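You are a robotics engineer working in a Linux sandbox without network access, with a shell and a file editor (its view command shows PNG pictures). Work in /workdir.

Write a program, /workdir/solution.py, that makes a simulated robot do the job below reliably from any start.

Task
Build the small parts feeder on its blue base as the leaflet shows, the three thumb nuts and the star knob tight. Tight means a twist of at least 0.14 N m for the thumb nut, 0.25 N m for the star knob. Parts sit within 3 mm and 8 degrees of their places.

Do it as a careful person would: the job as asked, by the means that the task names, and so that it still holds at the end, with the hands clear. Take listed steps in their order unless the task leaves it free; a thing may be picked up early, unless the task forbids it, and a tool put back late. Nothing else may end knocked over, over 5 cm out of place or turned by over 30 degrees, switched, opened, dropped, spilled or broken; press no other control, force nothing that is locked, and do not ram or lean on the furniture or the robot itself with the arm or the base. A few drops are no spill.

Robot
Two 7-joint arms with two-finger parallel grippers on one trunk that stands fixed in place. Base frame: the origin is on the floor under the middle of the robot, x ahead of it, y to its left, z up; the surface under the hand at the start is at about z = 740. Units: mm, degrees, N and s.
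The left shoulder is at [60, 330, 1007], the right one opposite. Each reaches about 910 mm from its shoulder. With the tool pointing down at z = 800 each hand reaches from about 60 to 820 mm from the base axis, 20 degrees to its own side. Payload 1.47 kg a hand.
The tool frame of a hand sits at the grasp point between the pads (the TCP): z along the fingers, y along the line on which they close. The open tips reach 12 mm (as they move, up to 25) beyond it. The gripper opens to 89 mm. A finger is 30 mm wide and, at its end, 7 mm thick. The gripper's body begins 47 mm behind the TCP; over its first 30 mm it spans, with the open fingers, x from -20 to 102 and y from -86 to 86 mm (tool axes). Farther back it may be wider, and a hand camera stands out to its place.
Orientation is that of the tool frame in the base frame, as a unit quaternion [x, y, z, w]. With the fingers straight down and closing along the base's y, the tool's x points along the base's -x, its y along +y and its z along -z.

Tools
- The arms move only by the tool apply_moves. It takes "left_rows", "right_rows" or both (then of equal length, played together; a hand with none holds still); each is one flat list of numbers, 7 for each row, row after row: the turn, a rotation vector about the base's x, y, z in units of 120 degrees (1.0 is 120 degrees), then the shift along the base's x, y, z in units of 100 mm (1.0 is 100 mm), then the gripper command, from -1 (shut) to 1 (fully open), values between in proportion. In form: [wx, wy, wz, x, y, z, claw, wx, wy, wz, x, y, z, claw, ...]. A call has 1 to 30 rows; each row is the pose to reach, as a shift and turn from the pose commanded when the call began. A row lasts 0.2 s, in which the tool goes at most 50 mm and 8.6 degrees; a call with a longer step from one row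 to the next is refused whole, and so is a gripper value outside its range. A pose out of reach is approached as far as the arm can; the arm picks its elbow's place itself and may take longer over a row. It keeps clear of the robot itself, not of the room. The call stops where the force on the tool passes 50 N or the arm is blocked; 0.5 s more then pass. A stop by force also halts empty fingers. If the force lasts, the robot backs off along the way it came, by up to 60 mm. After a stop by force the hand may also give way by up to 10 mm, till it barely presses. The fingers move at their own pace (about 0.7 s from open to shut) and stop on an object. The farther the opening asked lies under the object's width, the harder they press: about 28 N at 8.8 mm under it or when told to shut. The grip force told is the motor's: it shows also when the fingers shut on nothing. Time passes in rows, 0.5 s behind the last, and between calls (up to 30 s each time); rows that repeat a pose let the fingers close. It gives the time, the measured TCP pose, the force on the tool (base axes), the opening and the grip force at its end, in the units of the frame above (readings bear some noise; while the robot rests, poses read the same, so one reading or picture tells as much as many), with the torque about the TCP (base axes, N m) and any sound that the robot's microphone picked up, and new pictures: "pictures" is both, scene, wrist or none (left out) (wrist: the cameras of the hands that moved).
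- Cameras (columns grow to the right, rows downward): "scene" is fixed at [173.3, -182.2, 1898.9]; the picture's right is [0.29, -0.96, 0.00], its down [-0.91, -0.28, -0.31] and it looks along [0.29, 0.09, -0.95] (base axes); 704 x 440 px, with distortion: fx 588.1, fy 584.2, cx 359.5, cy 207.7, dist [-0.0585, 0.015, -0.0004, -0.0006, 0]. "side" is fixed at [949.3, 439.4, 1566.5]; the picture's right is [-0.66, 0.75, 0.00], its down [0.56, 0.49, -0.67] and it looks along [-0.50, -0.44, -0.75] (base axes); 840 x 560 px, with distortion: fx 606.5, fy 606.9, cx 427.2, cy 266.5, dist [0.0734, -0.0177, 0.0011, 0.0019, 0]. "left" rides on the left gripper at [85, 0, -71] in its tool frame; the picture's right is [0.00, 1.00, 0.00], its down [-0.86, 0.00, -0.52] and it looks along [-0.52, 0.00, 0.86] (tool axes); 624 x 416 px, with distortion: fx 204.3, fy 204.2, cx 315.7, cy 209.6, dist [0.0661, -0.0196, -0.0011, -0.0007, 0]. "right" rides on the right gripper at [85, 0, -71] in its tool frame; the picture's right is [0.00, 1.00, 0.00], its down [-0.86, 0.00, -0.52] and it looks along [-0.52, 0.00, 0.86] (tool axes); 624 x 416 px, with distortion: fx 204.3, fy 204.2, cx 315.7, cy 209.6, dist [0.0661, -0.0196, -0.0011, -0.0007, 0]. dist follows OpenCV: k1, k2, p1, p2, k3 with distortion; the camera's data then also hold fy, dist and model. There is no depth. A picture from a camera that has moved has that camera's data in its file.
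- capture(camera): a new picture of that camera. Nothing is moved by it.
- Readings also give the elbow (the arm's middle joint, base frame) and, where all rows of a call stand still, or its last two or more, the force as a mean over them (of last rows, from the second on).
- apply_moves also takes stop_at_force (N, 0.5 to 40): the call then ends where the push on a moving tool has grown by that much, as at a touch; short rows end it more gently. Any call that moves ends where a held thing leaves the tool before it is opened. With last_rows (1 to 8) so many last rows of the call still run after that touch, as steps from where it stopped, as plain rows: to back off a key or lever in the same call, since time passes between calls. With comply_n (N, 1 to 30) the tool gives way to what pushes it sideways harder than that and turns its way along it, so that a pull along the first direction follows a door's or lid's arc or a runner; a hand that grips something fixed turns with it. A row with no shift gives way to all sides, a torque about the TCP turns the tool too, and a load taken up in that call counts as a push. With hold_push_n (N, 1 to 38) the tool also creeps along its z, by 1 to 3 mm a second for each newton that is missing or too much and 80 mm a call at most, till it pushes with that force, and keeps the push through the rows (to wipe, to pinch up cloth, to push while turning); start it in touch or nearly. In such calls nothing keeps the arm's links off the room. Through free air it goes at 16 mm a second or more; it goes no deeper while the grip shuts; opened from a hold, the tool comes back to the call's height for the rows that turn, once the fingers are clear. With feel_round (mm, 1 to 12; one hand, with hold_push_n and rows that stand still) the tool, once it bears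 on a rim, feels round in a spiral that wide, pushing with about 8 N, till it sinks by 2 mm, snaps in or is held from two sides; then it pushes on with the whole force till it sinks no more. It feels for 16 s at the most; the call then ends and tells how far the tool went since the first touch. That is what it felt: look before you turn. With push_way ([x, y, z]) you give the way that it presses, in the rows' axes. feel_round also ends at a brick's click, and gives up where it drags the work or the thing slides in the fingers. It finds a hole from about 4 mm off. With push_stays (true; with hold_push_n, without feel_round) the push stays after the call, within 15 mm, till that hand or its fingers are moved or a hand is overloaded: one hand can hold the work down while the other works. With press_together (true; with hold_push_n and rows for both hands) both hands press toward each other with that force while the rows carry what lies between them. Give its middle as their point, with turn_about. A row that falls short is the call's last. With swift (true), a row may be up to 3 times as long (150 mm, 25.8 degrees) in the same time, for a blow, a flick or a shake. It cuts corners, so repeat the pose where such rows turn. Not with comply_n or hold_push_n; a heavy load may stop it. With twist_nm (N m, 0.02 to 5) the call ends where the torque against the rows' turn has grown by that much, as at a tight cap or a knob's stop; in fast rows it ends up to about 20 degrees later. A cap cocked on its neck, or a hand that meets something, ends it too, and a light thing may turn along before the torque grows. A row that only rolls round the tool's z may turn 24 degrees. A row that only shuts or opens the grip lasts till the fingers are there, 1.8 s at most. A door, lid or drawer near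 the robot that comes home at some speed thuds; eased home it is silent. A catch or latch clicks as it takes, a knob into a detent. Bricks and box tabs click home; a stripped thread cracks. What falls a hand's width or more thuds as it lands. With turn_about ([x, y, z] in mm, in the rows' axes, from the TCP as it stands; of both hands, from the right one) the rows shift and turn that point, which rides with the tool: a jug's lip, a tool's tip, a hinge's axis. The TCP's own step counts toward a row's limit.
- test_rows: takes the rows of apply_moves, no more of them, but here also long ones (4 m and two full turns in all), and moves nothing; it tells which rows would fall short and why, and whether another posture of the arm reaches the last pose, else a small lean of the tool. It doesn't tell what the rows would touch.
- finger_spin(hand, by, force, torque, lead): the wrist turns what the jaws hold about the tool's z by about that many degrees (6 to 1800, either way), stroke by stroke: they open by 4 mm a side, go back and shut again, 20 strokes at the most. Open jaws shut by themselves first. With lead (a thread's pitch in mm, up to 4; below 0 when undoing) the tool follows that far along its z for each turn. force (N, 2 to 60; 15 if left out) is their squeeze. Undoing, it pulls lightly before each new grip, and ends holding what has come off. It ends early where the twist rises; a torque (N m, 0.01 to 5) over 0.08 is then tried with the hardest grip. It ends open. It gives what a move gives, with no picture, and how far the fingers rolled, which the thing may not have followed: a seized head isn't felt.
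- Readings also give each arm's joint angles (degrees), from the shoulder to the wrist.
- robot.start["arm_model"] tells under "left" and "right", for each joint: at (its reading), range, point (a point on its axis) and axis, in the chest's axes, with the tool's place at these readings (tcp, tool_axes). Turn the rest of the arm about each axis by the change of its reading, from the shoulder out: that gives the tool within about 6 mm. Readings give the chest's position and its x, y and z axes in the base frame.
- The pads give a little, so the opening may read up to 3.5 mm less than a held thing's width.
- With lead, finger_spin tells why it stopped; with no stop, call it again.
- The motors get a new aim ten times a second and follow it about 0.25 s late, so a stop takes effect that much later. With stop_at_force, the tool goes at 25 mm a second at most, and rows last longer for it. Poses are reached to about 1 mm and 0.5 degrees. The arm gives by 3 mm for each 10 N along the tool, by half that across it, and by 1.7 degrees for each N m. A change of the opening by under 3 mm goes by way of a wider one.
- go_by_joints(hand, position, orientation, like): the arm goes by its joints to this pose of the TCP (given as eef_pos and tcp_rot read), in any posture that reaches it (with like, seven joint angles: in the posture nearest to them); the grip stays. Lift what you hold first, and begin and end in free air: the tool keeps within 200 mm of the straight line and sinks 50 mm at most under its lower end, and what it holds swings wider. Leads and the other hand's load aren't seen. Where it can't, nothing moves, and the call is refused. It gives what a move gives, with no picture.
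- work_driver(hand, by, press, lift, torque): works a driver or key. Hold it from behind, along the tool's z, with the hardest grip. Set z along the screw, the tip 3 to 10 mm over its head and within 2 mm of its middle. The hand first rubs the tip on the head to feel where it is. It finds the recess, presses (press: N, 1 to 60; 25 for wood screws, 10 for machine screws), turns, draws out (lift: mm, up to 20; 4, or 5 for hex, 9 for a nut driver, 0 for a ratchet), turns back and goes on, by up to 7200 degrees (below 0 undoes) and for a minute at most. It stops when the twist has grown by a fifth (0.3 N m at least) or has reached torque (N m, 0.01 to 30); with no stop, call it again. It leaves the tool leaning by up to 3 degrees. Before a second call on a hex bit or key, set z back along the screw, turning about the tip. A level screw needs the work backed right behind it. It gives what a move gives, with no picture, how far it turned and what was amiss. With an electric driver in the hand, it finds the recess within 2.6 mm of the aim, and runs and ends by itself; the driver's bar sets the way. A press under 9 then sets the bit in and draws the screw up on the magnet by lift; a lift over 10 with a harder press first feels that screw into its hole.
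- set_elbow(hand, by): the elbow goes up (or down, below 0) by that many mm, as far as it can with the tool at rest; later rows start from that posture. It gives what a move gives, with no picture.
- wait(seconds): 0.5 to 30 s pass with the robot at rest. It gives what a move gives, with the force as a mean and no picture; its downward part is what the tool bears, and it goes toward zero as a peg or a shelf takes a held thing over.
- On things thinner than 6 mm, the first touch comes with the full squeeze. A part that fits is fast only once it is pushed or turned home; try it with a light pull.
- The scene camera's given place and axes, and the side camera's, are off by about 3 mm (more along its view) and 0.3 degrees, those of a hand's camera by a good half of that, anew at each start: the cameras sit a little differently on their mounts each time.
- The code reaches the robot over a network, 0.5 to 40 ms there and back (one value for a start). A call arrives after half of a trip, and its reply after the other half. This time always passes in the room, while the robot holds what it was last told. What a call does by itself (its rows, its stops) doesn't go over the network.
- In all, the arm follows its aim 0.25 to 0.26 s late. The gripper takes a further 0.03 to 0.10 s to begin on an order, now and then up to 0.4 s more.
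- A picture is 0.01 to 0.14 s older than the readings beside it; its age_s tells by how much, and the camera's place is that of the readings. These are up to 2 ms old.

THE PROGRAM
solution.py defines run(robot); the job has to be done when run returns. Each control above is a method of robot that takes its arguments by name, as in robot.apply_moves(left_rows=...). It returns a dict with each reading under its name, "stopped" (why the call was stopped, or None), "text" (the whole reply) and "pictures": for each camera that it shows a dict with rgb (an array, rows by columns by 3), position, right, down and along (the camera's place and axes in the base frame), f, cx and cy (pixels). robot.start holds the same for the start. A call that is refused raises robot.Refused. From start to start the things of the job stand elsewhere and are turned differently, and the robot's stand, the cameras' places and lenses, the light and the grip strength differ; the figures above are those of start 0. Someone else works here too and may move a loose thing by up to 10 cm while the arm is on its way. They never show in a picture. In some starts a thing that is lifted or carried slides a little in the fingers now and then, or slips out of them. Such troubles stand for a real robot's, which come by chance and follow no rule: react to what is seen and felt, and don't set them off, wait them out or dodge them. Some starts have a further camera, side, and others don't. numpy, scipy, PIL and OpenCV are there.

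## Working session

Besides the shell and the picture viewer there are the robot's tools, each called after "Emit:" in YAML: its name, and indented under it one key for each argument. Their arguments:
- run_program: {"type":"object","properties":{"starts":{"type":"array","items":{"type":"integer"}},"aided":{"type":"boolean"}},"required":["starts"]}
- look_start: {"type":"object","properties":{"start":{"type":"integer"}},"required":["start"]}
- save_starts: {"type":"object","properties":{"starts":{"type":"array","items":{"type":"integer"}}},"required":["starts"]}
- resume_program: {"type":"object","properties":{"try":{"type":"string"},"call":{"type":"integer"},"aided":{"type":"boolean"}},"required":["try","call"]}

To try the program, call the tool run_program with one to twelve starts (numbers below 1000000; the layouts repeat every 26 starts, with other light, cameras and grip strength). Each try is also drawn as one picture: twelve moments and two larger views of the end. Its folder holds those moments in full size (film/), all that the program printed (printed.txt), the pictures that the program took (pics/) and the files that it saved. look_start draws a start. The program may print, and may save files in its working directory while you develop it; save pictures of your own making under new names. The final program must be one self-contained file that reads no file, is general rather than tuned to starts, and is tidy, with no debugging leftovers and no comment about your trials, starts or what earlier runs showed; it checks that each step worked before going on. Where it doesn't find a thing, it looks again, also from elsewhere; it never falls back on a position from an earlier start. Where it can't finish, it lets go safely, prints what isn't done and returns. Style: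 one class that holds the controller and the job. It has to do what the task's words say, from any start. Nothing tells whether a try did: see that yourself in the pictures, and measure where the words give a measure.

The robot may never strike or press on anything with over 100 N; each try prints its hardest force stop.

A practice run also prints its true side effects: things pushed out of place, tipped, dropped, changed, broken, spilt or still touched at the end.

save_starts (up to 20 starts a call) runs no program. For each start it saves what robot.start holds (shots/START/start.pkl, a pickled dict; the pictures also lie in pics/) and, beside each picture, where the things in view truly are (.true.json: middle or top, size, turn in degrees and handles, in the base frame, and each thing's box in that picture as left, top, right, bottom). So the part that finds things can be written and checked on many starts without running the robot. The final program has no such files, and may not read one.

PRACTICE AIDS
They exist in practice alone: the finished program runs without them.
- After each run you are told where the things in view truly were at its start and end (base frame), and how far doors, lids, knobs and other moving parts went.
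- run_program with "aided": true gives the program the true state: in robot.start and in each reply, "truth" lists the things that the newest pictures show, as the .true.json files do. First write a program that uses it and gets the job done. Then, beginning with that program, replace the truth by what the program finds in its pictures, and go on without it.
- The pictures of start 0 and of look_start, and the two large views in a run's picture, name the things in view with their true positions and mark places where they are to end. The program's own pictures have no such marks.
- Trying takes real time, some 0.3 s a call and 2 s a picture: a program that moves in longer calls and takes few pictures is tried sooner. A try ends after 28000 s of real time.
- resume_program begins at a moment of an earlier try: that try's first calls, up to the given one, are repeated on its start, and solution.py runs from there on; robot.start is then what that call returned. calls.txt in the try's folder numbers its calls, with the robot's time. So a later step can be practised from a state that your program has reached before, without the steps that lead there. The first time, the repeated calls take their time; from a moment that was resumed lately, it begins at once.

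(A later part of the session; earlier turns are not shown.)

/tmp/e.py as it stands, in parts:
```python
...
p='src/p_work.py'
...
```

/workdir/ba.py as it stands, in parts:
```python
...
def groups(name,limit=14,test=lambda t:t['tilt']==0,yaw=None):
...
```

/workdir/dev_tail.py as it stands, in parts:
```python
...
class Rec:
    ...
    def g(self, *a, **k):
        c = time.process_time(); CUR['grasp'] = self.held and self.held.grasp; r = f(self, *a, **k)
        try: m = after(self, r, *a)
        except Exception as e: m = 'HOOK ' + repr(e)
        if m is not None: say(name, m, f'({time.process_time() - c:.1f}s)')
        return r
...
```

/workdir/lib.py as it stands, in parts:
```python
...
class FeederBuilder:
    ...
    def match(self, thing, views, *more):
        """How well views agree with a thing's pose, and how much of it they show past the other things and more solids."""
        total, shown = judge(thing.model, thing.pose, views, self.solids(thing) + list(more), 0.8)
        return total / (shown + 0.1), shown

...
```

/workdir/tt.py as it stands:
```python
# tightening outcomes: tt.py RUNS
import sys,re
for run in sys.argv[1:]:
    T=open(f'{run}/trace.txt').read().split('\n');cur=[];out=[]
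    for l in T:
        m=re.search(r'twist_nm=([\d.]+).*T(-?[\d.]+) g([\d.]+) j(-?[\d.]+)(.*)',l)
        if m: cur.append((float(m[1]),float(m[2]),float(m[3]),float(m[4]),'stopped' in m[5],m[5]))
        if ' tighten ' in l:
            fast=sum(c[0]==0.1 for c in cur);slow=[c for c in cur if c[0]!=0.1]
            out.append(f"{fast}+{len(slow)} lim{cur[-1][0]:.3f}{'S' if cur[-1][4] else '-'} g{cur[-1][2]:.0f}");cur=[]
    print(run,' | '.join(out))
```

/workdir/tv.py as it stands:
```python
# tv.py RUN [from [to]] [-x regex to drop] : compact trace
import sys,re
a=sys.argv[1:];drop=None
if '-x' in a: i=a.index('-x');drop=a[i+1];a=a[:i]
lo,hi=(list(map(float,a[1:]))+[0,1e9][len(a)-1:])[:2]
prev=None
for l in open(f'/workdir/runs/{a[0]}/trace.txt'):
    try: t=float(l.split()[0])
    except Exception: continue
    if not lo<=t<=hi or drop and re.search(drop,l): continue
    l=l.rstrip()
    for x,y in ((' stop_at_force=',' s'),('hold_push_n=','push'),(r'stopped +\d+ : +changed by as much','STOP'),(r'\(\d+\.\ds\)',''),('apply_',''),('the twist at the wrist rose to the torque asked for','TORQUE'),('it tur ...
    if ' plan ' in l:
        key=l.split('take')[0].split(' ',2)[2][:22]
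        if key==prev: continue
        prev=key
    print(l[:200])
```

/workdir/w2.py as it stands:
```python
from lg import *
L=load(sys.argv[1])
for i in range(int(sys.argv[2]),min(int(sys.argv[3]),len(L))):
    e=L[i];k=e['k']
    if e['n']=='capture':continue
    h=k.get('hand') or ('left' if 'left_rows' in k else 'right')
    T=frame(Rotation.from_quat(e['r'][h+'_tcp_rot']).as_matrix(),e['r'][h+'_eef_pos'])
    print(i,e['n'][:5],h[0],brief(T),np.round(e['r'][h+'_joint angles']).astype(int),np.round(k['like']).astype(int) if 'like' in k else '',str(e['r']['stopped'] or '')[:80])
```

Emit:
run_program:
  starts: [86,93,96,53,56,59,64,65]
  aided: true

```text
start 86: the program ran to its end; ended at 1743 s after 1178 calls; force stops 0; side effects: none; picture: runs/021_start86/film.png
truly, at the start (base frame, mm): feeder base middle [489.0, -73.0, 757.0], turned -90.0 degrees; magnet coil middle [452.0, 68.0, 773.0], turned 3.0 degrees; spring pack middle [279.0, -132.0, 784.0], turned 90.0 degrees; spring pack middle [352.0, -121.0, 792.0], turned -70.0 degrees; spring pack middle [686.0, -76.0, 784.0], turned -88.0 degrees; drive plate middle [352.0, 279.0, 777.0], turned 177.0 degrees; drive cover middle [669.0, 246.0, 784.0], turned 88.0 degrees; small feeder bowl middle [501.0, -456.0, 762.0], turned -165.0 degrees; centre cone middle [517.0, 304.0, 749.0], turned 77.0 degrees; clamp washer middle [342.0, -255.0, 758.0], turned -90.0 degrees; track wiper middle [513.0, -178.0, 755.0], turned -99.0 degrees; air jet middle [630.0, -162.0, 757.0], turned -159.0 degrees; light gate middle [617.0, -2.0, 757.0], turned 36.0 degrees; thumb nut middle [340.0, -25.0, 755.0], turned -73.0 degrees; thumb nut middle [635.0, -107.0, 747.0], turned -168.0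 degrees; thumb nut middle [515.0, 107.0, 747.0], turned 165.0 degrees
truly, at the end (base frame, mm): feeder base middle [489.0, -73.0, 757.0], turned -90.0 degrees; magnet coil middle [493.0, -73.0, 797.0], turned -90.0 degrees; spring pack middle [466.0, -119.0, 808.0], turned 150.0 degrees; spring pack middle [466.0, -26.0, 808.0], turned 30.0 degrees; spring pack middle [547.0, -73.0, 808.0], turned -90.0 degrees; drive plate middle [493.0, -73.0, 871.0], turned 151.0 degrees; drive cover middle [492.0, -73.0, 808.0], turned 41.0 degrees; small feeder bowl middle [488.0, -76.0, 890.0], turned -89.0 degrees; centre cone middle [494.0, -73.0, 881.0], turned 30.0 degrees; clamp washer middle [493.0, -73.0, 891.0], turned -68.0 degrees; track wiper middle [492.0, 14.0, 909.0], turned 91.0 degrees; air jet middle [422.0, -24.0, 909.0], turned 147.0 degrees; light gate middle [427.0, -121.0, 909.0], turned -144.0 degrees; thumb nut middle [471.0, -23.0, 848.0], turned -95.0 degrees; thumb nut middle [547.0, -80.0, 848.0], turned -171.0 degrees; thumb nut middle [460.0, -116.0, 848.0], turned 124.0 degrees
t 1743.3 cpu 137 MB 368

start 93: the program ran to its end; ended at 1578 s after 1094 calls; force stops 0; side effects: none; picture: runs/021_start93/film.png
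truly, at the start (base frame, mm): feeder base middle [456.0, -130.0, 757.0], turned -90.0 degrees; magnet coil middle [587.0, -209.0, 773.0], turned -89.0 degrees; spring pack middle [589.0, -68.0, 784.0], turned 134.0 degrees; spring pack middle [256.0, 74.0, 792.0], turned -65.0 degrees; spring pack middle [374.0, -261.0, 759.0], turned -138.0 degrees; drive plate middle [330.0, 250.0, 777.0], turned 136.0 degrees; drive cover middle [573.0, 222.0, 784.0], turned -79.0 degrees; small feeder bowl middle [448.0, -541.0, 762.0], turned -142.0 degrees; centre cone middle [472.0, 41.0, 749.0], turned -168.0 degrees; clamp washer middle [292.0, -305.0, 758.0], turned -90.0 degrees; track wiper middle [230.0, -217.0, 757.0], turned -57.0 degrees; air jet middle [349.0, -308.0, 753.0], turned -93.0 degrees; light gate middle [431.0, -309.0, 765.0], turned 28.0 degrees; thumb nut middle [371.0, 0.0, 747.0], turned -115.0 degrees; thumb nut middle [541.0, 61.0, 747.0], turned 18.0 degrees; thumb nut middle [330.0, -171.0, 755.0], turned 7.0 degrees
truly, at the end (base frame, mm): feeder base middle [457.0, -130.0, 757.0], turned -90.0 degrees; magnet coil middle [460.0, -130.0, 797.0], turned -90.0 degrees; spring pack middle [434.0, -83.0, 808.0], turned 29.0 degrees; spring pack middle [433.0, -176.0, 808.0], turned 149.0 degrees; drive plate middle [460.0, -131.0, 871.0], turned 150.0 degrees; drive cover middle [460.0, -130.0, 808.0], turned -133.0 degrees; small feeder bowl middle [456.0, -134.0, 890.0], turned -90.0 degrees; centre cone middle [461.0, -131.0, 881.0], turned 157.0 degrees; clamp washer middle [461.0, -131.0, 891.0], turned -61.0 degrees; track wiper middle [222.0, -227.0, 749.0], turned -79.0 degrees; air jet middle [390.0, -81.0, 909.0], turned 146.0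 degrees; light gate middle [393.0, -178.0, 909.0], turned -145.0 degrees; thumb nut middle [439.0, -80.0, 848.0], turned -160.0 degrees; thumb nut middle [427.0, -173.0, 848.0], turned -41.0 degrees; thumb nut middle [514.0, -137.0, 848.0], turned 20.0 degrees; star knob middle [460.0, -131.0, 908.0], turned -146.0 degrees
Stopped: the left hand finds no free way back. Not done: track wiper.
t 1578.3 cpu 102 MB 358

start 96: the program ran to its end; ended at 1834 s after 1260 calls; force stops 0; side effects: none; picture: runs/021_start96/film.png
truly, at the start (base frame, mm): feeder base middle [457.0, -80.0, 757.0], turned -90.0 degrees; magnet coil middle [511.0, 49.0, 773.0], turned 180.0 degrees; spring pack middle [367.0, 64.0, 784.0], turned 150.0 degrees; spring pack middle [323.0, -159.0, 792.0], turned 103.0 degrees; spring pack middle [345.0, 190.0, 751.0], turned 116.0 degrees; drive plate middle [351.0, 339.0, 777.0], turned 11.0 degrees; drive cover middle [642.0, 304.0, 784.0], turned -134.0 degrees; small feeder bowl middle [476.0, -460.0, 762.0], turned 44.0 degrees; centre cone middle [438.0, 73.0, 749.0], turned 163.0 degrees; clamp washer middle [292.0, -255.0, 758.0], turned -90.0 degrees; track wiper middle [608.0, -161.0, 757.0], turned 10.0 degrees; air jet middle [463.0, -187.0, 757.0], turned -91.0 degrees; light gate middle [381.0, -253.0, 765.0], turned -90.0 degrees; thumb nut middle [219.0, -114.0, 747.0], turned -177.0 degrees; thumb nut middle [308.0, -100.0, 755.0], turned -124.0 degrees; thumb nut middle [515.0, -254.0, 755.0], turned -13.0 degrees
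truly, at the end (base frame, mm): feeder base middle [457.0, -80.0, 757.0], turned -90.0 degrees; magnet coil middle [460.0, -80.0, 797.0], turned 90.0 degrees; spring pack middle [514.0, -80.0, 808.0], turned -90.0 degrees; spring pack middle [434.0, -33.0, 808.0], turned 29.0 degrees; spring pack middle [433.0, -126.0, 808.0], turned 149.0 degrees; drive plate middle [460.0, -80.0, 871.0], turned -91.0 degrees; drive cover middle [459.0, -79.0, 808.0], turned 165.0 degrees; small feeder bowl middle [455.0, -83.0, 890.0], turned -91.0 degrees; centre cone middle [460.0, -80.0, 881.0], turned 119.0 degrees; clamp washer middle [460.0, -80.0, 891.0], turned -71.0 degrees; track wiper middle [462.0, 7.0, 909.0], turned 89.0 degrees; air jet middle [390.0, -28.0, 909.0], turned 144.0 degrees; light gate middle [391.0, -125.0, 909.0], turned -146.0 degrees; thumb nut middle [427.0, -123.0, 848.0], turned -143.0 degrees; thumb nut middle [439.0, -30.0, 848.0], turned -151.0 degrees; thumb nut middle [514.0, -87.0, 848.0], turned 2.0 degrees
t 1833.5 cpu 123 MB 374

start 53: the program ran to its end; ended at 1571 s after 1098 calls; force stops 0; side effects: none; picture: runs/021_start53/film.png
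truly, at the start (base frame, mm): feeder base middle [492.0, -161.0, 757.0], turned 87.0 degrees; magnet coil middle [475.0, 150.0, 773.0], turned 131.0 degrees; spring pack middle [517.0, -35.0, 784.0], turned 32.0 degrees; spring pack middle [430.0, 57.0, 784.0], turned 137.0 degrees; spring pack middle [309.0, -40.0, 792.0], turned 131.0 degrees; drive plate middle [411.0, 306.0, 777.0], turned 136.0 degrees; drive cover middle [676.0, 271.0, 784.0], turned 130.0 degrees; small feeder bowl middle [468.0, -536.0, 762.0], turned -3.0 degrees; centre cone middle [588.0, 42.0, 749.0], turned -104.0 degrees; clamp washer middle [342.0, -305.0, 758.0], turned -90.0 degrees; track wiper middle [637.0, -347.0, 757.0], turned 33.0 degrees; air jet middle [636.0, -420.0, 757.0], turned -41.0 degrees; light gate middle [634.0, -97.0, 757.0], turned -117.0 degrees; thumb nut middle [298.0, -365.0, 747.0], turned 31.0 degrees; thumb nut middle [509.0, -404.0, 747.0], turned -106.0 degrees; thumb nut middle [382.0, 131.0, 747.0], turned 179.0 degrees
truly, at the end (base frame, mm): feeder base middle [492.0, -161.0, 757.0], turned 87.0 degrees; magnet coil middle [488.0, -160.0, 797.0], turned 87.0 degrees; spring pack middle [434.0, -158.0, 808.0], turned 87.0 degrees; spring pack middle [518.0, -116.0, 808.0], turned -34.0 degrees; spring pack middle [512.0, -209.0, 808.0], turned -154.0 degrees; drive plate middle [488.0, -161.0, 871.0], turned 88.0 degrees; drive cover middle [487.0, -161.0, 808.0], turned 71.0 degrees; small feeder bowl middle [493.0, -158.0, 890.0], turned 88.0 degrees; centre cone middle [488.0, -161.0, 881.0], turned -149.0 degrees; clamp washer middle [488.0, -162.0, 891.0], turned -66.0 degrees; track wiper middle [486.0, -247.0, 909.0], turned -92.0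 degrees; air jet middle [557.0, -213.0, 909.0], turned -36.0 degrees; light gate middle [557.0, -116.0, 909.0], turned 34.0 degrees; thumb nut middle [435.0, -151.0, 848.0], turned 144.0 degrees; thumb nut middle [507.0, -212.0, 848.0], turned -116.0 degrees; thumb nut middle [523.0, -119.0, 848.0], turned 102.0 degrees
t 1571.0 cpu 95 MB 368

start 56: the program ran to its end; ended at 1656 s after 1065 calls; force stops 0; side effects: none; picture: runs/021_start56/film.png
truly, at the start (base frame, mm): feeder base middle [457.0, -130.0, 757.0], turned -90.0 degrees; magnet coil middle [592.0, -79.0, 773.0], turned -77.0 degrees; spring pack middle [259.0, -80.0, 792.0], turned -96.0 degrees; spring pack middle [485.0, 54.0, 784.0], turned -45.0 degrees; spring pack middle [347.0, -260.0, 784.0], turned 86.0 degrees; drive plate middle [342.0, 201.0, 777.0], turned -69.0 degrees; drive cover middle [610.0, 224.0, 784.0], turned -106.0 degrees; small feeder bowl middle [448.0, -543.0, 762.0], turned 96.0 degrees; centre cone middle [620.0, -247.0, 749.0], turned 97.0 degrees; clamp washer middle [292.0, -305.0, 758.0], turned -90.0 degrees; track wiper middle [610.0, -148.0, 757.0], turned 177.0 degrees; air jet middle [470.0, -300.0, 765.0], turned 127.0 degrees; light gate middle [547.0, 68.0, 757.0], turned 16.0 degrees; thumb nut middle [230.0, 68.0, 747.0], turned -129.0 degrees; thumb nut middle [369.0, -393.0, 747.0], turned -73.0 degrees; thumb nut middle [299.0, -208.0, 755.0], turned -81.0 degrees
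truly, at the end (base frame, mm): feeder base middle [457.0, -130.0, 757.0], turned -90.0 degrees; magnet coil middle [460.0, -129.0, 797.0], turned -90.0 degrees; spring pack middle [434.0, -83.0, 808.0], turned 29.0 degrees; spring pack middle [433.0, -176.0, 808.0], turned 149.0 degrees; drive plate middle [460.0, -130.0, 871.0], turned -91.0 degrees; drive cover middle [460.0, -131.0, 808.0], turned -96.0 degrees; small feeder bowl middle [455.0, -133.0, 890.0], turned -91.0 degrees; centre cone middle [460.0, -129.0, 881.0], turned 76.0 degrees; clamp washer middle [460.0, -130.0, 891.0], turned -67.0 degrees; track wiper middle [462.0, -44.0, 909.0], turned 89.0 degrees; air jet middle [391.0, -79.0, 909.0], turned 144.0 degrees; light gate middle [392.0, -176.0, 909.0], turned -146.0 degrees; thumb nut middle [439.0, -80.0, 848.0], turned 154.0 degrees; thumb nut middle [427.0, -173.0, 848.0], turned -74.0 degrees; thumb nut middle [514.0, -137.0, 848.0], turned -86.0 degrees; star knob middle [460.0, -130.0, 908.0], turned -80.0 degrees
t 1655.5 cpu 95 MB 360

start 59: the program ran to its end; ended at 1683 s after 1201 calls; force stops 0; side effects: none; picture: runs/021_start59/film.png
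truly, at the start (base frame, mm): feeder base middle [502.0, -26.0, 757.0], turned -89.0 degrees; magnet coil middle [640.0, 11.0, 773.0], turned -32.0 degrees; spring pack middle [571.0, 101.0, 784.0], turned -151.0 degrees; spring pack middle [480.0, 154.0, 784.0], turned 144.0 degrees; spring pack middle [405.0, 166.0, 784.0], turned -35.0 degrees; drive plate middle [372.0, 323.0, 777.0], turned -15.0 degrees; drive cover middle [673.0, 351.0, 784.0], turned -112.0 degrees; small feeder bowl middle [597.0, -458.0, 762.0], turned 74.0 degrees; centre cone middle [628.0, 183.0, 749.0], turned 57.0 degrees; clamp washer middle [342.0, -205.0, 758.0], turned -90.0 degrees; track wiper middle [441.0, -294.0, 757.0], turned -160.0 degrees; air jet middle [530.0, -198.0, 765.0], turned 7.0 degrees; light gate middle [312.0, -154.0, 765.0], turned 143.0 degrees; thumb nut middle [372.0, -127.0, 755.0], turned 84.0 degrees; thumb nut middle [577.0, -196.0, 755.0], turned 164.0 degrees; thumb nut middle [477.0, -162.0, 755.0], turned 83.0 degrees
truly, at the end (base frame, mm): feeder base middle [502.0, -26.0, 757.0], turned -89.0 degrees; spring pack middle [559.0, -26.0, 808.0], turned -89.0 degrees; spring pack middle [478.0, 20.0, 808.0], turned 31.0 degrees; spring pack middle [479.0, -73.0, 808.0], turned 151.0 degrees; drive plate middle [505.0, -27.0, 871.0], turned -89.0 degrees; drive cover middle [505.0, -26.0, 808.0], turned -166.0 degrees; small feeder bowl middle [501.0, -30.0, 890.0], turned -90.0 degrees; centre cone middle [506.0, -27.0, 881.0], turned 8.0 degrees; clamp washer middle [506.0, -26.0, 891.0], turned -66.0 degrees; track wiper middle [506.0, 60.0, 909.0], turned 90.0 degrees; air jet middle [435.0, 24.0, 909.0], turned 146.0 degrees; light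 gate middle [438.0, -74.0, 909.0], turned -145.0 degrees; thumb nut middle [484.0, 23.0, 848.0], turned 91.0 degrees; thumb nut middle [473.0, -70.0, 848.0], turned 180.0 degrees; thumb nut middle [559.0, -32.0, 848.0], turned 90.0 degrees; star knob middle [505.0, -27.0, 908.0], turned 93.0 degrees
t 1682.8 cpu 95 MB 367

start 64: the program ran to its end; ended at 1756 s after 1192 calls; force stops 0; side effects: none; picture: runs/021_start64/film.png
truly, at the start (base frame, mm): feeder base middle [457.0, -80.0, 757.0], turned -90.0 degrees; magnet coil middle [583.0, -80.0, 773.0], turned -100.0 degrees; spring pack middle [374.0, 160.0, 784.0], turned 123.0 degrees; spring pack middle [257.0, -66.0, 792.0], turned -166.0 degrees; spring pack middle [257.0, -134.0, 792.0], turned -127.0 degrees; drive plate middle [345.0, 323.0, 778.0], turned -83.0 degrees; drive cover middle [599.0, 277.0, 784.0], turned -28.0 degrees; small feeder bowl middle [492.0, -523.0, 762.0], turned -24.0 degrees; centre cone middle [552.0, 72.0, 749.0], turned -134.0 degrees; clamp washer middle [292.0, -255.0, 758.0], turned -90.0 degrees; track wiper middle [440.0, -258.0, 765.0], turned -87.0 degrees; air jet middle [526.0, -346.0, 757.0], turned 128.0 degrees; light gate middle [583.0, -164.0, 757.0], turned 176.0 degrees; thumb nut middle [485.0, -270.0, 755.0], turned 2.0 degrees; thumb nut middle [329.0, -335.0, 747.0], turned -141.0 degrees; thumb nut middle [368.0, 62.0, 747.0], turned 162.0 degrees
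truly, at the end (base frame, mm): feeder base middle [457.0, -80.0, 757.0], turned -90.0 degrees; magnet coil middle [460.0, -80.0, 797.0], turned -90.0 degrees; spring pack middle [434.0, -33.0, 808.0], turned 29.0 degrees; spring pack middle [433.0, -126.0, 808.0], turned 149.0 degrees; spring pack middle [514.0, -80.0, 808.0], turned -91.0 degrees; drive plate middle [460.0, -80.0, 871.0], turned -91.0 degrees; drive cover middle [459.0, -80.0, 808.0], turned -79.0 degrees; small feeder bowl middle [455.0, -83.0, 890.0], turned -91.0 degrees; centre cone middle [460.0, -80.0, 881.0], turned -159.0 degrees; clamp washer middle [461.0, -80.0, 891.0], turned -51.0 degrees; track wiper middle [463.0, 6.0, 909.0], turned 89.0 degrees; air jet middle [391.0, -28.0, 909.0], turned 144.0 degrees; light gate middle [392.0, -126.0, 909.0], turned -146.0 degrees; thumb nut middle [514.0, -87.0, 848.0], turned -1.0 degrees; thumb nut middle [427.0, -123.0, 848.0], turned 25.0 degrees; thumb nut middle [439.0, -30.0, 848.0], turned 129.0 degrees
t 1755.8 cpu 116 MB 369

start 65: the program ran to its end; ended at 1660 s after 1076 calls; force stops 0; side effects: none; picture: runs/021_start65/film.png
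truly, at the start (base frame, mm): feeder base middle [535.0, 25.0, 757.0], turned -174.0 degrees; magnet coil middle [518.0, 316.0, 773.0], turned -171.0 degrees; spring pack middle [627.0, 282.0, 784.0], turned -111.0 degrees; spring pack middle [356.0, 23.0, 792.0], turned -64.0 degrees; spring pack middle [485.0, 200.0, 784.0], turned 63.0 degrees; drive plate middle [400.0, 447.0, 777.0], turned 101.0 degrees; drive cover middle [704.0, 418.0, 784.0], turned 78.0 degrees; small feeder bowl middle [608.0, -373.0, 762.0], turned -72.0 degrees; centre cone middle [568.0, 204.0, 749.0], turned -153.0 degrees; clamp washer middle [392.0, -155.0, 758.0], turned -90.0 degrees; track wiper middle [372.0, 105.0, 765.0], turned -161.0 degrees; air jet middle [679.0, 67.0, 757.0], turned 59.0 degrees; light gate middle [371.0, -309.0, 757.0], turned 58.0 degrees; thumb nut middle [330.0, -62.0, 747.0], turned 144.0 degrees; thumb nut middle [360.0, -232.0, 747.0], turned -82.0 degrees; thumb nut middle [518.0, -166.0, 755.0], turned -76.0 degrees
truly, at the end (base frame, mm): feeder base middle [535.0, 25.0, 757.0], turned -174.0 degrees; magnet coil middle [536.0, 21.0, 797.0], turned -174.0 degrees; spring pack middle [486.0, 44.0, 808.0], turned 65.0 degrees; spring pack middle [580.0, 52.0, 808.0], turned -55.0 degrees; drive plate middle [535.0, 21.0, 871.0], turned 65.0 degrees; drive cover middle [535.0, 20.0, 808.0], turned 60.0 degrees; small feeder bowl middle [531.0, 26.0, 890.0], turned -175.0 degrees; centre cone middle [536.0, 21.0, 881.0], turned -180.0 degrees; clamp washer middle [536.0, 21.0, 891.0], turned -90.0 degrees; track wiper middle [621.0, 27.0, 909.0], turned 5.0 degrees; air jet middle [579.0, 95.0, 909.0], turned 60.0 degrees; light gate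 middle [483.0, 84.0, 909.0], turned 129.0 degrees; thumb nut middle [534.0, -33.0, 848.0], turned 162.0 degrees; thumb nut middle [489.0, 50.0, 848.0], turned -71.0 degrees; thumb nut middle [583.0, 47.0, 848.0], turned 176.0 degrees; star knob middle [535.0, 21.0, 908.0], turned -172.0 degrees
t 1659.8 cpu 97 MB 361
```

```bash
cd /workdir; export OMP_NUM_THREADS=1; python3 tv.py 021_start93 1460 1600 -x "spot|audit" | cut -c1-210 | tail -32; python3 w2.py 021_start93 1076 1100
```

```text
1471 #997 sight [-0.1 -0.2 0.1 -0.1 0 0 ] o18.1 held d[-0.4 -0.6 0.2] t0/3 
1482 #1003 set_down True 
1482 #1003 plan air jet FIT right c3.4 w18 take[395.5 -508.0 789.3 y59.9 t179.9] o32 leave[379.0 -74.4 937.4 y145.5 t179.9] o32 goal[382.8 -76.9 892.1 y-34.5 t0.1] 
1490 #1010 inspect air jet right 2v q1.23[396.3 -507.0 740.0 y-119.7 t0.0] truth d[0.1 0.6 0 ] y57.0 t0 
1501 #1018 pick air jet True o18.4 g28.1 F[0.1 -0.1 0.0] held d[0.4 0.2 -0.1] t0/0 
1505 #1022 sight [-1.2 -0.1 0 0 0.4 0 ] o17.9 held d[0.3 -0.6 0 ] t1/0 
1508 #1025 sight [0.3 0 0 0 -0.4 0 ] o17.9 held d[0.4 0 0.3] t0/0 
1509 #1027 s3 [378.5 -74.4 949.9] F [-0.9 -0.4 0.0] o 17.9 STOP held d[0.7 -0.1 -0.2] t0/0
1510 #1028 push4 [378.7 -73.7 937.2] F [0.1 -1.4 2.9] o 17.9 held d[0 -0.4 0.2] t0/0
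1517 #1029 push15 [378.6 -73.3 936.9] F [-5.3 -5.2 15.7] o 17.9 held d[0 -0.2 -0.1] t0/0
1519 #1030 insert True at[0.3 0.4 -0.1 -0.1 -0.1 0.1] held d[0 -0.3 0 ] t0/0 
1528 #1039 seated air jet True q1.29 off[0.2 0.5 -1 -0.2 0 -0.5] truth d[-0.1 -0.1 0.1] y146.0 t0 ==== 
1539 #1047 inspect track wiper right 2v q1.23[235.0 -223.9 740.0 y123.2 t0.0] truth d[0.1 0.7 0 ] y-57.0 t0 
1539 #1047 DRAG track wiper [235.0 -223.9 740.0 y123.2 t0.0]
1539 #1047 stroke ('left' '[219.5 -220.0 804.4 y15.0 t165.0]' array([-60. 0. 0]))
1558 #1058 push4 [219.5 -221.1 801.0] F [-0.7 -0.8 4.1] o 0.0
1559 #1059 push4 [159.5 -219.9 773.9] F [-0.2 0.0 0.4] o 0.0
1568 #1063 REFUSED go_by_joints it found no way there; nothing moved
1568 #1063 REFUSED go_by_joints it found no way there; nothing moved
1569 #1065 REFUSED go_by_joints it found no way there; nothing moved
1569 #1065 REFUSED go_by_joints it found no way there; nothing moved
1571 #1067 REFUSED go_by_joints it found no way there; nothing moved
1571 #1067 REFUSED go_by_joints it found no way there; nothing moved
1573 #1069 travel FAILED [250.0 520.0 1050.0 y45.0 t180.0] 
1573 #1069 REFUSED go_by_joints it found no way there; nothing moved
1573 #1069 REFUSED go_by_joints it found no way there; nothing moved
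1574 #1071 REFUSED go_by_joints it found no way there; nothing moved
1574 #1071 REFUSED go_by_joints it found no way there; nothing moved
1576 #1073 REFUSED go_by_joints it found no way there; nothing moved
1576 #1073 REFUSED go_by_joints it found no way there; nothing moved
1578 #1075 travel FAILED [250.0 520.0 1050.0 y45.0 t180.0] 
1578 #1075 END
```

```bash
cd /workdir; export OMP_NUM_THREADS=1; python3 - <<'EOF'
import re,glob,numpy as np
for f in sorted(glob.glob('runs/021*/trace.txt')):
    T=open(f).read().split('\n');o=[]
    for i,l in enumerate(T):
        if 'DRAG' in l:
            n=l.split('DRAG ')[1].split(' [')[0];p=lambda s:np.array(re.search(r'\[(\S+) (\S+) \S+ y\S+ t(\S+)\]',s).groups(),float)
            m=next((x for x in T[i:] if 'inspect '+n in x and 'LOST' not in x),None)
            o.append(f"{n.split()[1]} t{p(l)[2]:.0f} "+(f"{np.hypot(*(p(m)-p(l))[:2]):.0f}mm t{p(m)[2]:.0f}" if m else '?'))
    c=lambda k:sum(k in l for l in T)
    print(f[9:16],'; '.join(o),'| lose',c(' lose '),'False',c('False'),'FAILED',c('FAILED'),'REF',c('REFUSED'))
EOF
python3 q6.py $(cd runs; ls -d 021*) | grep -v "^ *$" | grep -vE "cone|knob|jet|wiper"; python3 tt.py runs/021*
```

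```text
start53 cone t0 59mm t0; knob t0 5mm t63; jet t0 58mm t0; wiper t0 22mm t89 | lose 0 False 0 FAILED 0 REF 9
start56 cone t0 58mm t0; knob t0 4mm t64; wiper t0 58mm t0 | lose 0 False 0 FAILED 0 REF 1
start59 cone t0 60mm t0; knob t0 2mm t62; wiper t0 23mm t89 | lose 0 False 0 FAILED 0 REF 0
start64 cone t0 59mm t0; knob t0 7mm t64; jet t0 4mm t51 | lose 2 False 0 FAILED 0 REF 0
start65 cone t0 58mm t0; knob t0 3mm t0; jet t0 24mm t91 | lose 0 False 0 FAILED 0 REF 1
start86 cone t0 58mm t0; knob t0 99mm t0; jet t0 9mm t92; jet t179 33mm t92; wiper t0 7mm t27 | lose 1 False 0 FAILED 0 REF 0
start93 cone t0 58mm t0; knob t0 2mm t0; jet t76 38mm t94; wiper t0 ? | lose 0 False 0 FAILED 2 REF 19
start96 cone t0 57mm t0; knob t0 3mm t0; jet t90 60mm t91; wiper t0 17mm t90 | lose 0 False 1 FAILED 0 REF 4
021_start53 3
021_start56 3
021_start59 3
021_start64 2
021_start65 2
021_start86 3
021_start93 3
021_start96 3
runs/021_start53 18+3 lim0.168S g23 | 18+3 lim0.168S g23 | 18+4 lim0.157S g23 | 14+1 lim0.350S g23
runs/021_start56 16+5 lim0.147S g22 | 19+5 lim0.147S g22 | 33+15 lim0.147S g22 | 14+1 lim0.350S g22
runs/021_start59 18+3 lim0.168S g28 | 18+3 lim0.168S g28 | 108+3 lim0.168S g28 | 14+1 lim0.350S g28
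runs/021_start64 27+3 lim0.168S g28 | 18+4 lim0.157S g28 | 16+4 lim0.157S g28 | 14+1 lim0.350S g27
runs/021_start65 21+5 lim0.147S g24 | 18+5 lim0.147S g24 | 17+10 lim0.147S g24 | 14+1 lim0.350S g23
runs/021_start86 18+3 lim0.168S g28 | 18+3 lim0.168S g28 | 18+3 lim0.168S g28 | 14+1 lim0.350S g28
runs/021_start93 24+2 lim0.182S g28 | 18+1 lim0.196S g28 | 18+1 lim0.196S g28 | 14+1 lim0.350S g27
runs/021_start96 16+2 lim0.182S g28 | 18+2 lim0.182S g28 | 18+2 lim0.182S g27 | 14+1 lim0.350S g27
```

```bash
cd /workdir; export OMP_NUM_THREADS=1; python3 w2.py 021_start93 1050 1076 | cut -c1-170; grep -h -A4 free_roll runs/02*/trace.txt runs/019*/trace.txt | grep -E "free_roll|twist" | sed -E 's/.*free_roll (\([^)]*\)).*/\n\1/; s/.*twist_nm=0.1 (\[[^]]*\]).* (j[-0-9.]+) .*/\1 \2/' | tr '\n' ' ' | sed 's/  */ /g; s/ (/\n(/g' | python3 -c "
import sys,re
for l in sys.stdin:
    m=re.match(r'\((-?\d+), (-?\d+)\)',l)
    if m and int(m[2])-int(m[1])<110: print(l.strip()[:70])
"
```

```text
1050 go_by l [224.0 -219.2 887.2 y15.0 t164.8] [56 26 15 97 10 59 79] [58 26 12 97 11 60 78] 
1051 apply l [224.0 -219.3 887.2 y14.9 t164.8] [56 26 15 97 10 59 79]  
1053 apply l [223.9 -219.4 821.0 y15.0 t164.8] [ 58  31  12 100  11  51  76]  
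1054 apply l [219.8 -219.6 803.3 y14.9 t164.8] [ 58  33  12 101  11  49  76]  
1055 apply l [219.6 -220.6 803.6 y14.9 t164.8] [ 58  33  12 101  11  49  76]  
1056 apply l [219.3 -220.2 804.7 y14.9 t164.8] [ 58  33  12 101  11  49  76]  
1057 apply l [219.5 -221.1 801.0 y14.9 t164.9] [ 58  33  12 101  11  48  76]  
1058 apply l [159.5 -219.9 773.9 y14.9 t164.7] [ 63  33  14 107  12  41  80]  
1059 apply l [159.4 -219.5 778.3 y15.0 t164.8] [ 63  33  14 107  12  42  81]  
1060 apply l [159.5 -219.7 778.4 y14.9 t164.7] [ 63  33  14 107  12  42  81]  
1061 apply l [164.1 -219.3 796.4 y15.0 t164.8] [ 62  31  14 107  12  44  81]  
1062 apply l [163.9 -219.6 837.5 y15.0 t164.8] [ 62  26  14 106  12  49  82]  
1063 apply l [163.6 -219.4 837.0 y14.9 t164.7] [ 62  26  14 106  12  49  82]  
1064 apply l [163.6 -219.4 837.0 y14.9 t164.7] [ 62  26  14 106  12  49  82]  
1065 apply l [163.6 -219.4 837.0 y14.9 t164.7] [ 62  26  14 106  12  49  82]  
1066 apply l [163.6 -219.4 837.0 y14.9 t164.7] [ 62  26  14 106  12  49  82]  
1067 apply l [163.6 -219.4 837.0 y14.9 t164.7] [ 62  26  14 106  12  49  82]  
1068 apply l [163.6 -219.4 837.0 y14.9 t164.7] [ 62  26  14 106  12  49  82]  
1069 apply l [163.6 -219.4 837.0 y14.9 t164.7] [ 62  26  14 106  12  49  82]  
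1070 apply l [163.6 -219.4 837.0 y14.9 t164.7] [ 62  26  14 106  12  49  82]  
1071 apply l [163.6 -219.4 837.0 y14.9 t164.7] [ 62  26  14 106  12  49  82]  
1072 apply l [163.6 -219.4 837.0 y14.9 t164.7] [ 62  26  14 106  12  49  82]  
1073 apply l [163.6 -219.4 837.0 y14.9 t164.7] [ 62  26  14 106  12  49  82]  
1074 apply l [163.6 -219.4 837.0 y14.9 t164.7] [ 62  26  14 106  12  49  82]  
(-20, 40) [481.6, -79.9, 871.7] j97.1 [482.4, -79.7, 872.8] j97.0 [482
(-30, 40) [438.5, -30.6, 871.7] j92.7 [439.1, -30.1, 872.6] j92.7 [439
(-60, 30) [514.3, -136.2, 871.8] j-158.9
(-40, 40) [537.8, -36.1, 872.0] j84.1 [537.9, -36.0, 872.1] j83.6 [537
(-50, 20) [426.8, -172.4, 872.7] j163.0 [426.8, -171.9, 871.7] j163.4 
(-10, 10) [472.4, -69.6, 872.9] j-136.5 [472.4, -69.5, 872.9] j-135.9 
(-40, 40) [514.0, -87.4, 871.7] j-80.9 [514.2, -88.1, 872.0] j-80.5 [5
(-90, 10) [533.2, -33.6, 872.3] j62.7 [533.1, -33.5, 872.2] j63.2 [533
(-30, 60) [514.2, -136.9, 872.0] j-158.6 [514.1, -136.7, 871.8] j-158.
(-20, 10) [483.5, -86.5, 872.4] j156.8 [483.4, -86.5, 872.3] j157.0 [4
(-30, 70) [577.3, -94.2, 871.7] j-61.5 [577.4, -94.7, 872.1] j-61.8 [5
(-40, 40) [505.3, 38.7, 871.4] j81.2 [505.0, 38.3, 871.4] j81.4 [505.3
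```

```bash
cd /workdir; python3 - <<'EOF'
import re,glob,numpy as np
for f in sorted(glob.glob('runs/01[5-9]*/trace.txt')+glob.glob('runs/02*/trace.txt')):
    G={'left':[],'right':[]};h=None
    for l in open(f):
        m=re.search(r' plan .* (?:FIT|REST) (left|right) c\S+ w(\S+)',l)
        if m:h=m[1];w=float(m[2])
        m=re.search(r' pick .* True o(\S+) g(\S+)',l)
        if m and h and w>10:G[h].append(float(m[2]))
    print(f[5:16],' '.join(f"{h[0]} {np.median(v):.1f}({min(v):.0f}-{max(v):.0f},{len(v)})" for h,v in G.items() if v),end=' | ')
EOF
```

```text
015_start0/ l 28.0(28-28,3) r 27.9(27-28,10) | 015_start14 l 27.8(28-28,9) r 27.8(27-28,10) | 015_start16 l 26.0(26-26,2) r 26.0(26-26,15) | 015_start17 l 27.6(28-28,1) r 27.9(27-28,7) | 015_start19  | 015_start22 l 20.9(21-21,6) r 20.8(21-21,2) | 015_start23 l 27.8(27-29,16) r 28.3(28-28,4) | 015_start24 l 27.9(27-28,10) r 27.6(28-28,7) | 016_start22  | 017_start22  | 018_start27 l 24.9(24-25,4) r 24.9(24-25,8) | 018_start28 l 21.9(22-22,15) r 22.0(22-22,6) | 018_start35 l 28.0(28-28,17) r 27.9(28-29,10) | 018_start36 l 27.9(28-28,14) r 28.0(28-28,15) | 018_start41 l 21.1(21-21,2) r 21.0(20-21,15) | 018_start44 l 27.8(27-28,5) r 27.8(28-28,13) | 018_start45 l 25.6(25-26,13) r 25.9(26-26,6) | 018_start46 l 28.0(28-28,12) r 27.8(27-28,5) | 019_start52 l 27.1(27-27,7) r 27.0(27-28,17) | 019_start54 l 27.8(2-28,14) r 27.7(27-28,13) | 019_start55 l 27.9(28-28,8) r 28.0(27-28,8) | 019_start61 l 27.8(28-28,9) r 27.6(27-28,7) | 019_start62 l 26.1(25-27,15) r 25.8(26-26,4) | 019_start69 l 20.6(20-21,5) r 20.8(21-21,13) | 019_start71 l 27.8(28-28,3) r 28.1(27-28,15) | 019_start74 l 28.1(27-28,11) r 28.2(27-29,9) | 020_start57 l 28.2(28-28,4) r 27.8(27-28,11) | 020_start58 l 27.8(28-29,9) r 27.8(27-28,6) | 020_start60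 l 24.9(25-25,6) r 24.9(25-26,7) | 020_start63 l 25.9(25-26,11) r 25.8(26-26,5) | 020_start67 l 27.7(28-28,1) r 27.8(27-28,8) | 020_start70 l 28.0(27-28,10) r 27.9(27-28,7) | 020_start72 l 24.9(25-25,7) r 24.7(24-25,9) | 020_start77 l 28.0(28-29,9) r 27.9(27-28,12) | 021_start53 l 22.9(22-23,10) r 23.0(22-24,6) | 021_start56 l 21.8(22-22,9) r 21.9(21-22,6) | 021_start59 l 27.8(27-28,11) r 27.6(28-28,5) | 021_start64 l 27.7(27-28,11) r 27.9(27-28,7) | 021_start65 l 23.8(23-25,17) | 021_start86 l 27.8(27-28,8) r 27.8(27-28,9) | 021_start93 l 27.9(27-28,6) r 27.9(28-28,10) | 021_start96 l 27.9(27-28,9) r 27.9(28-28,10) | 
```

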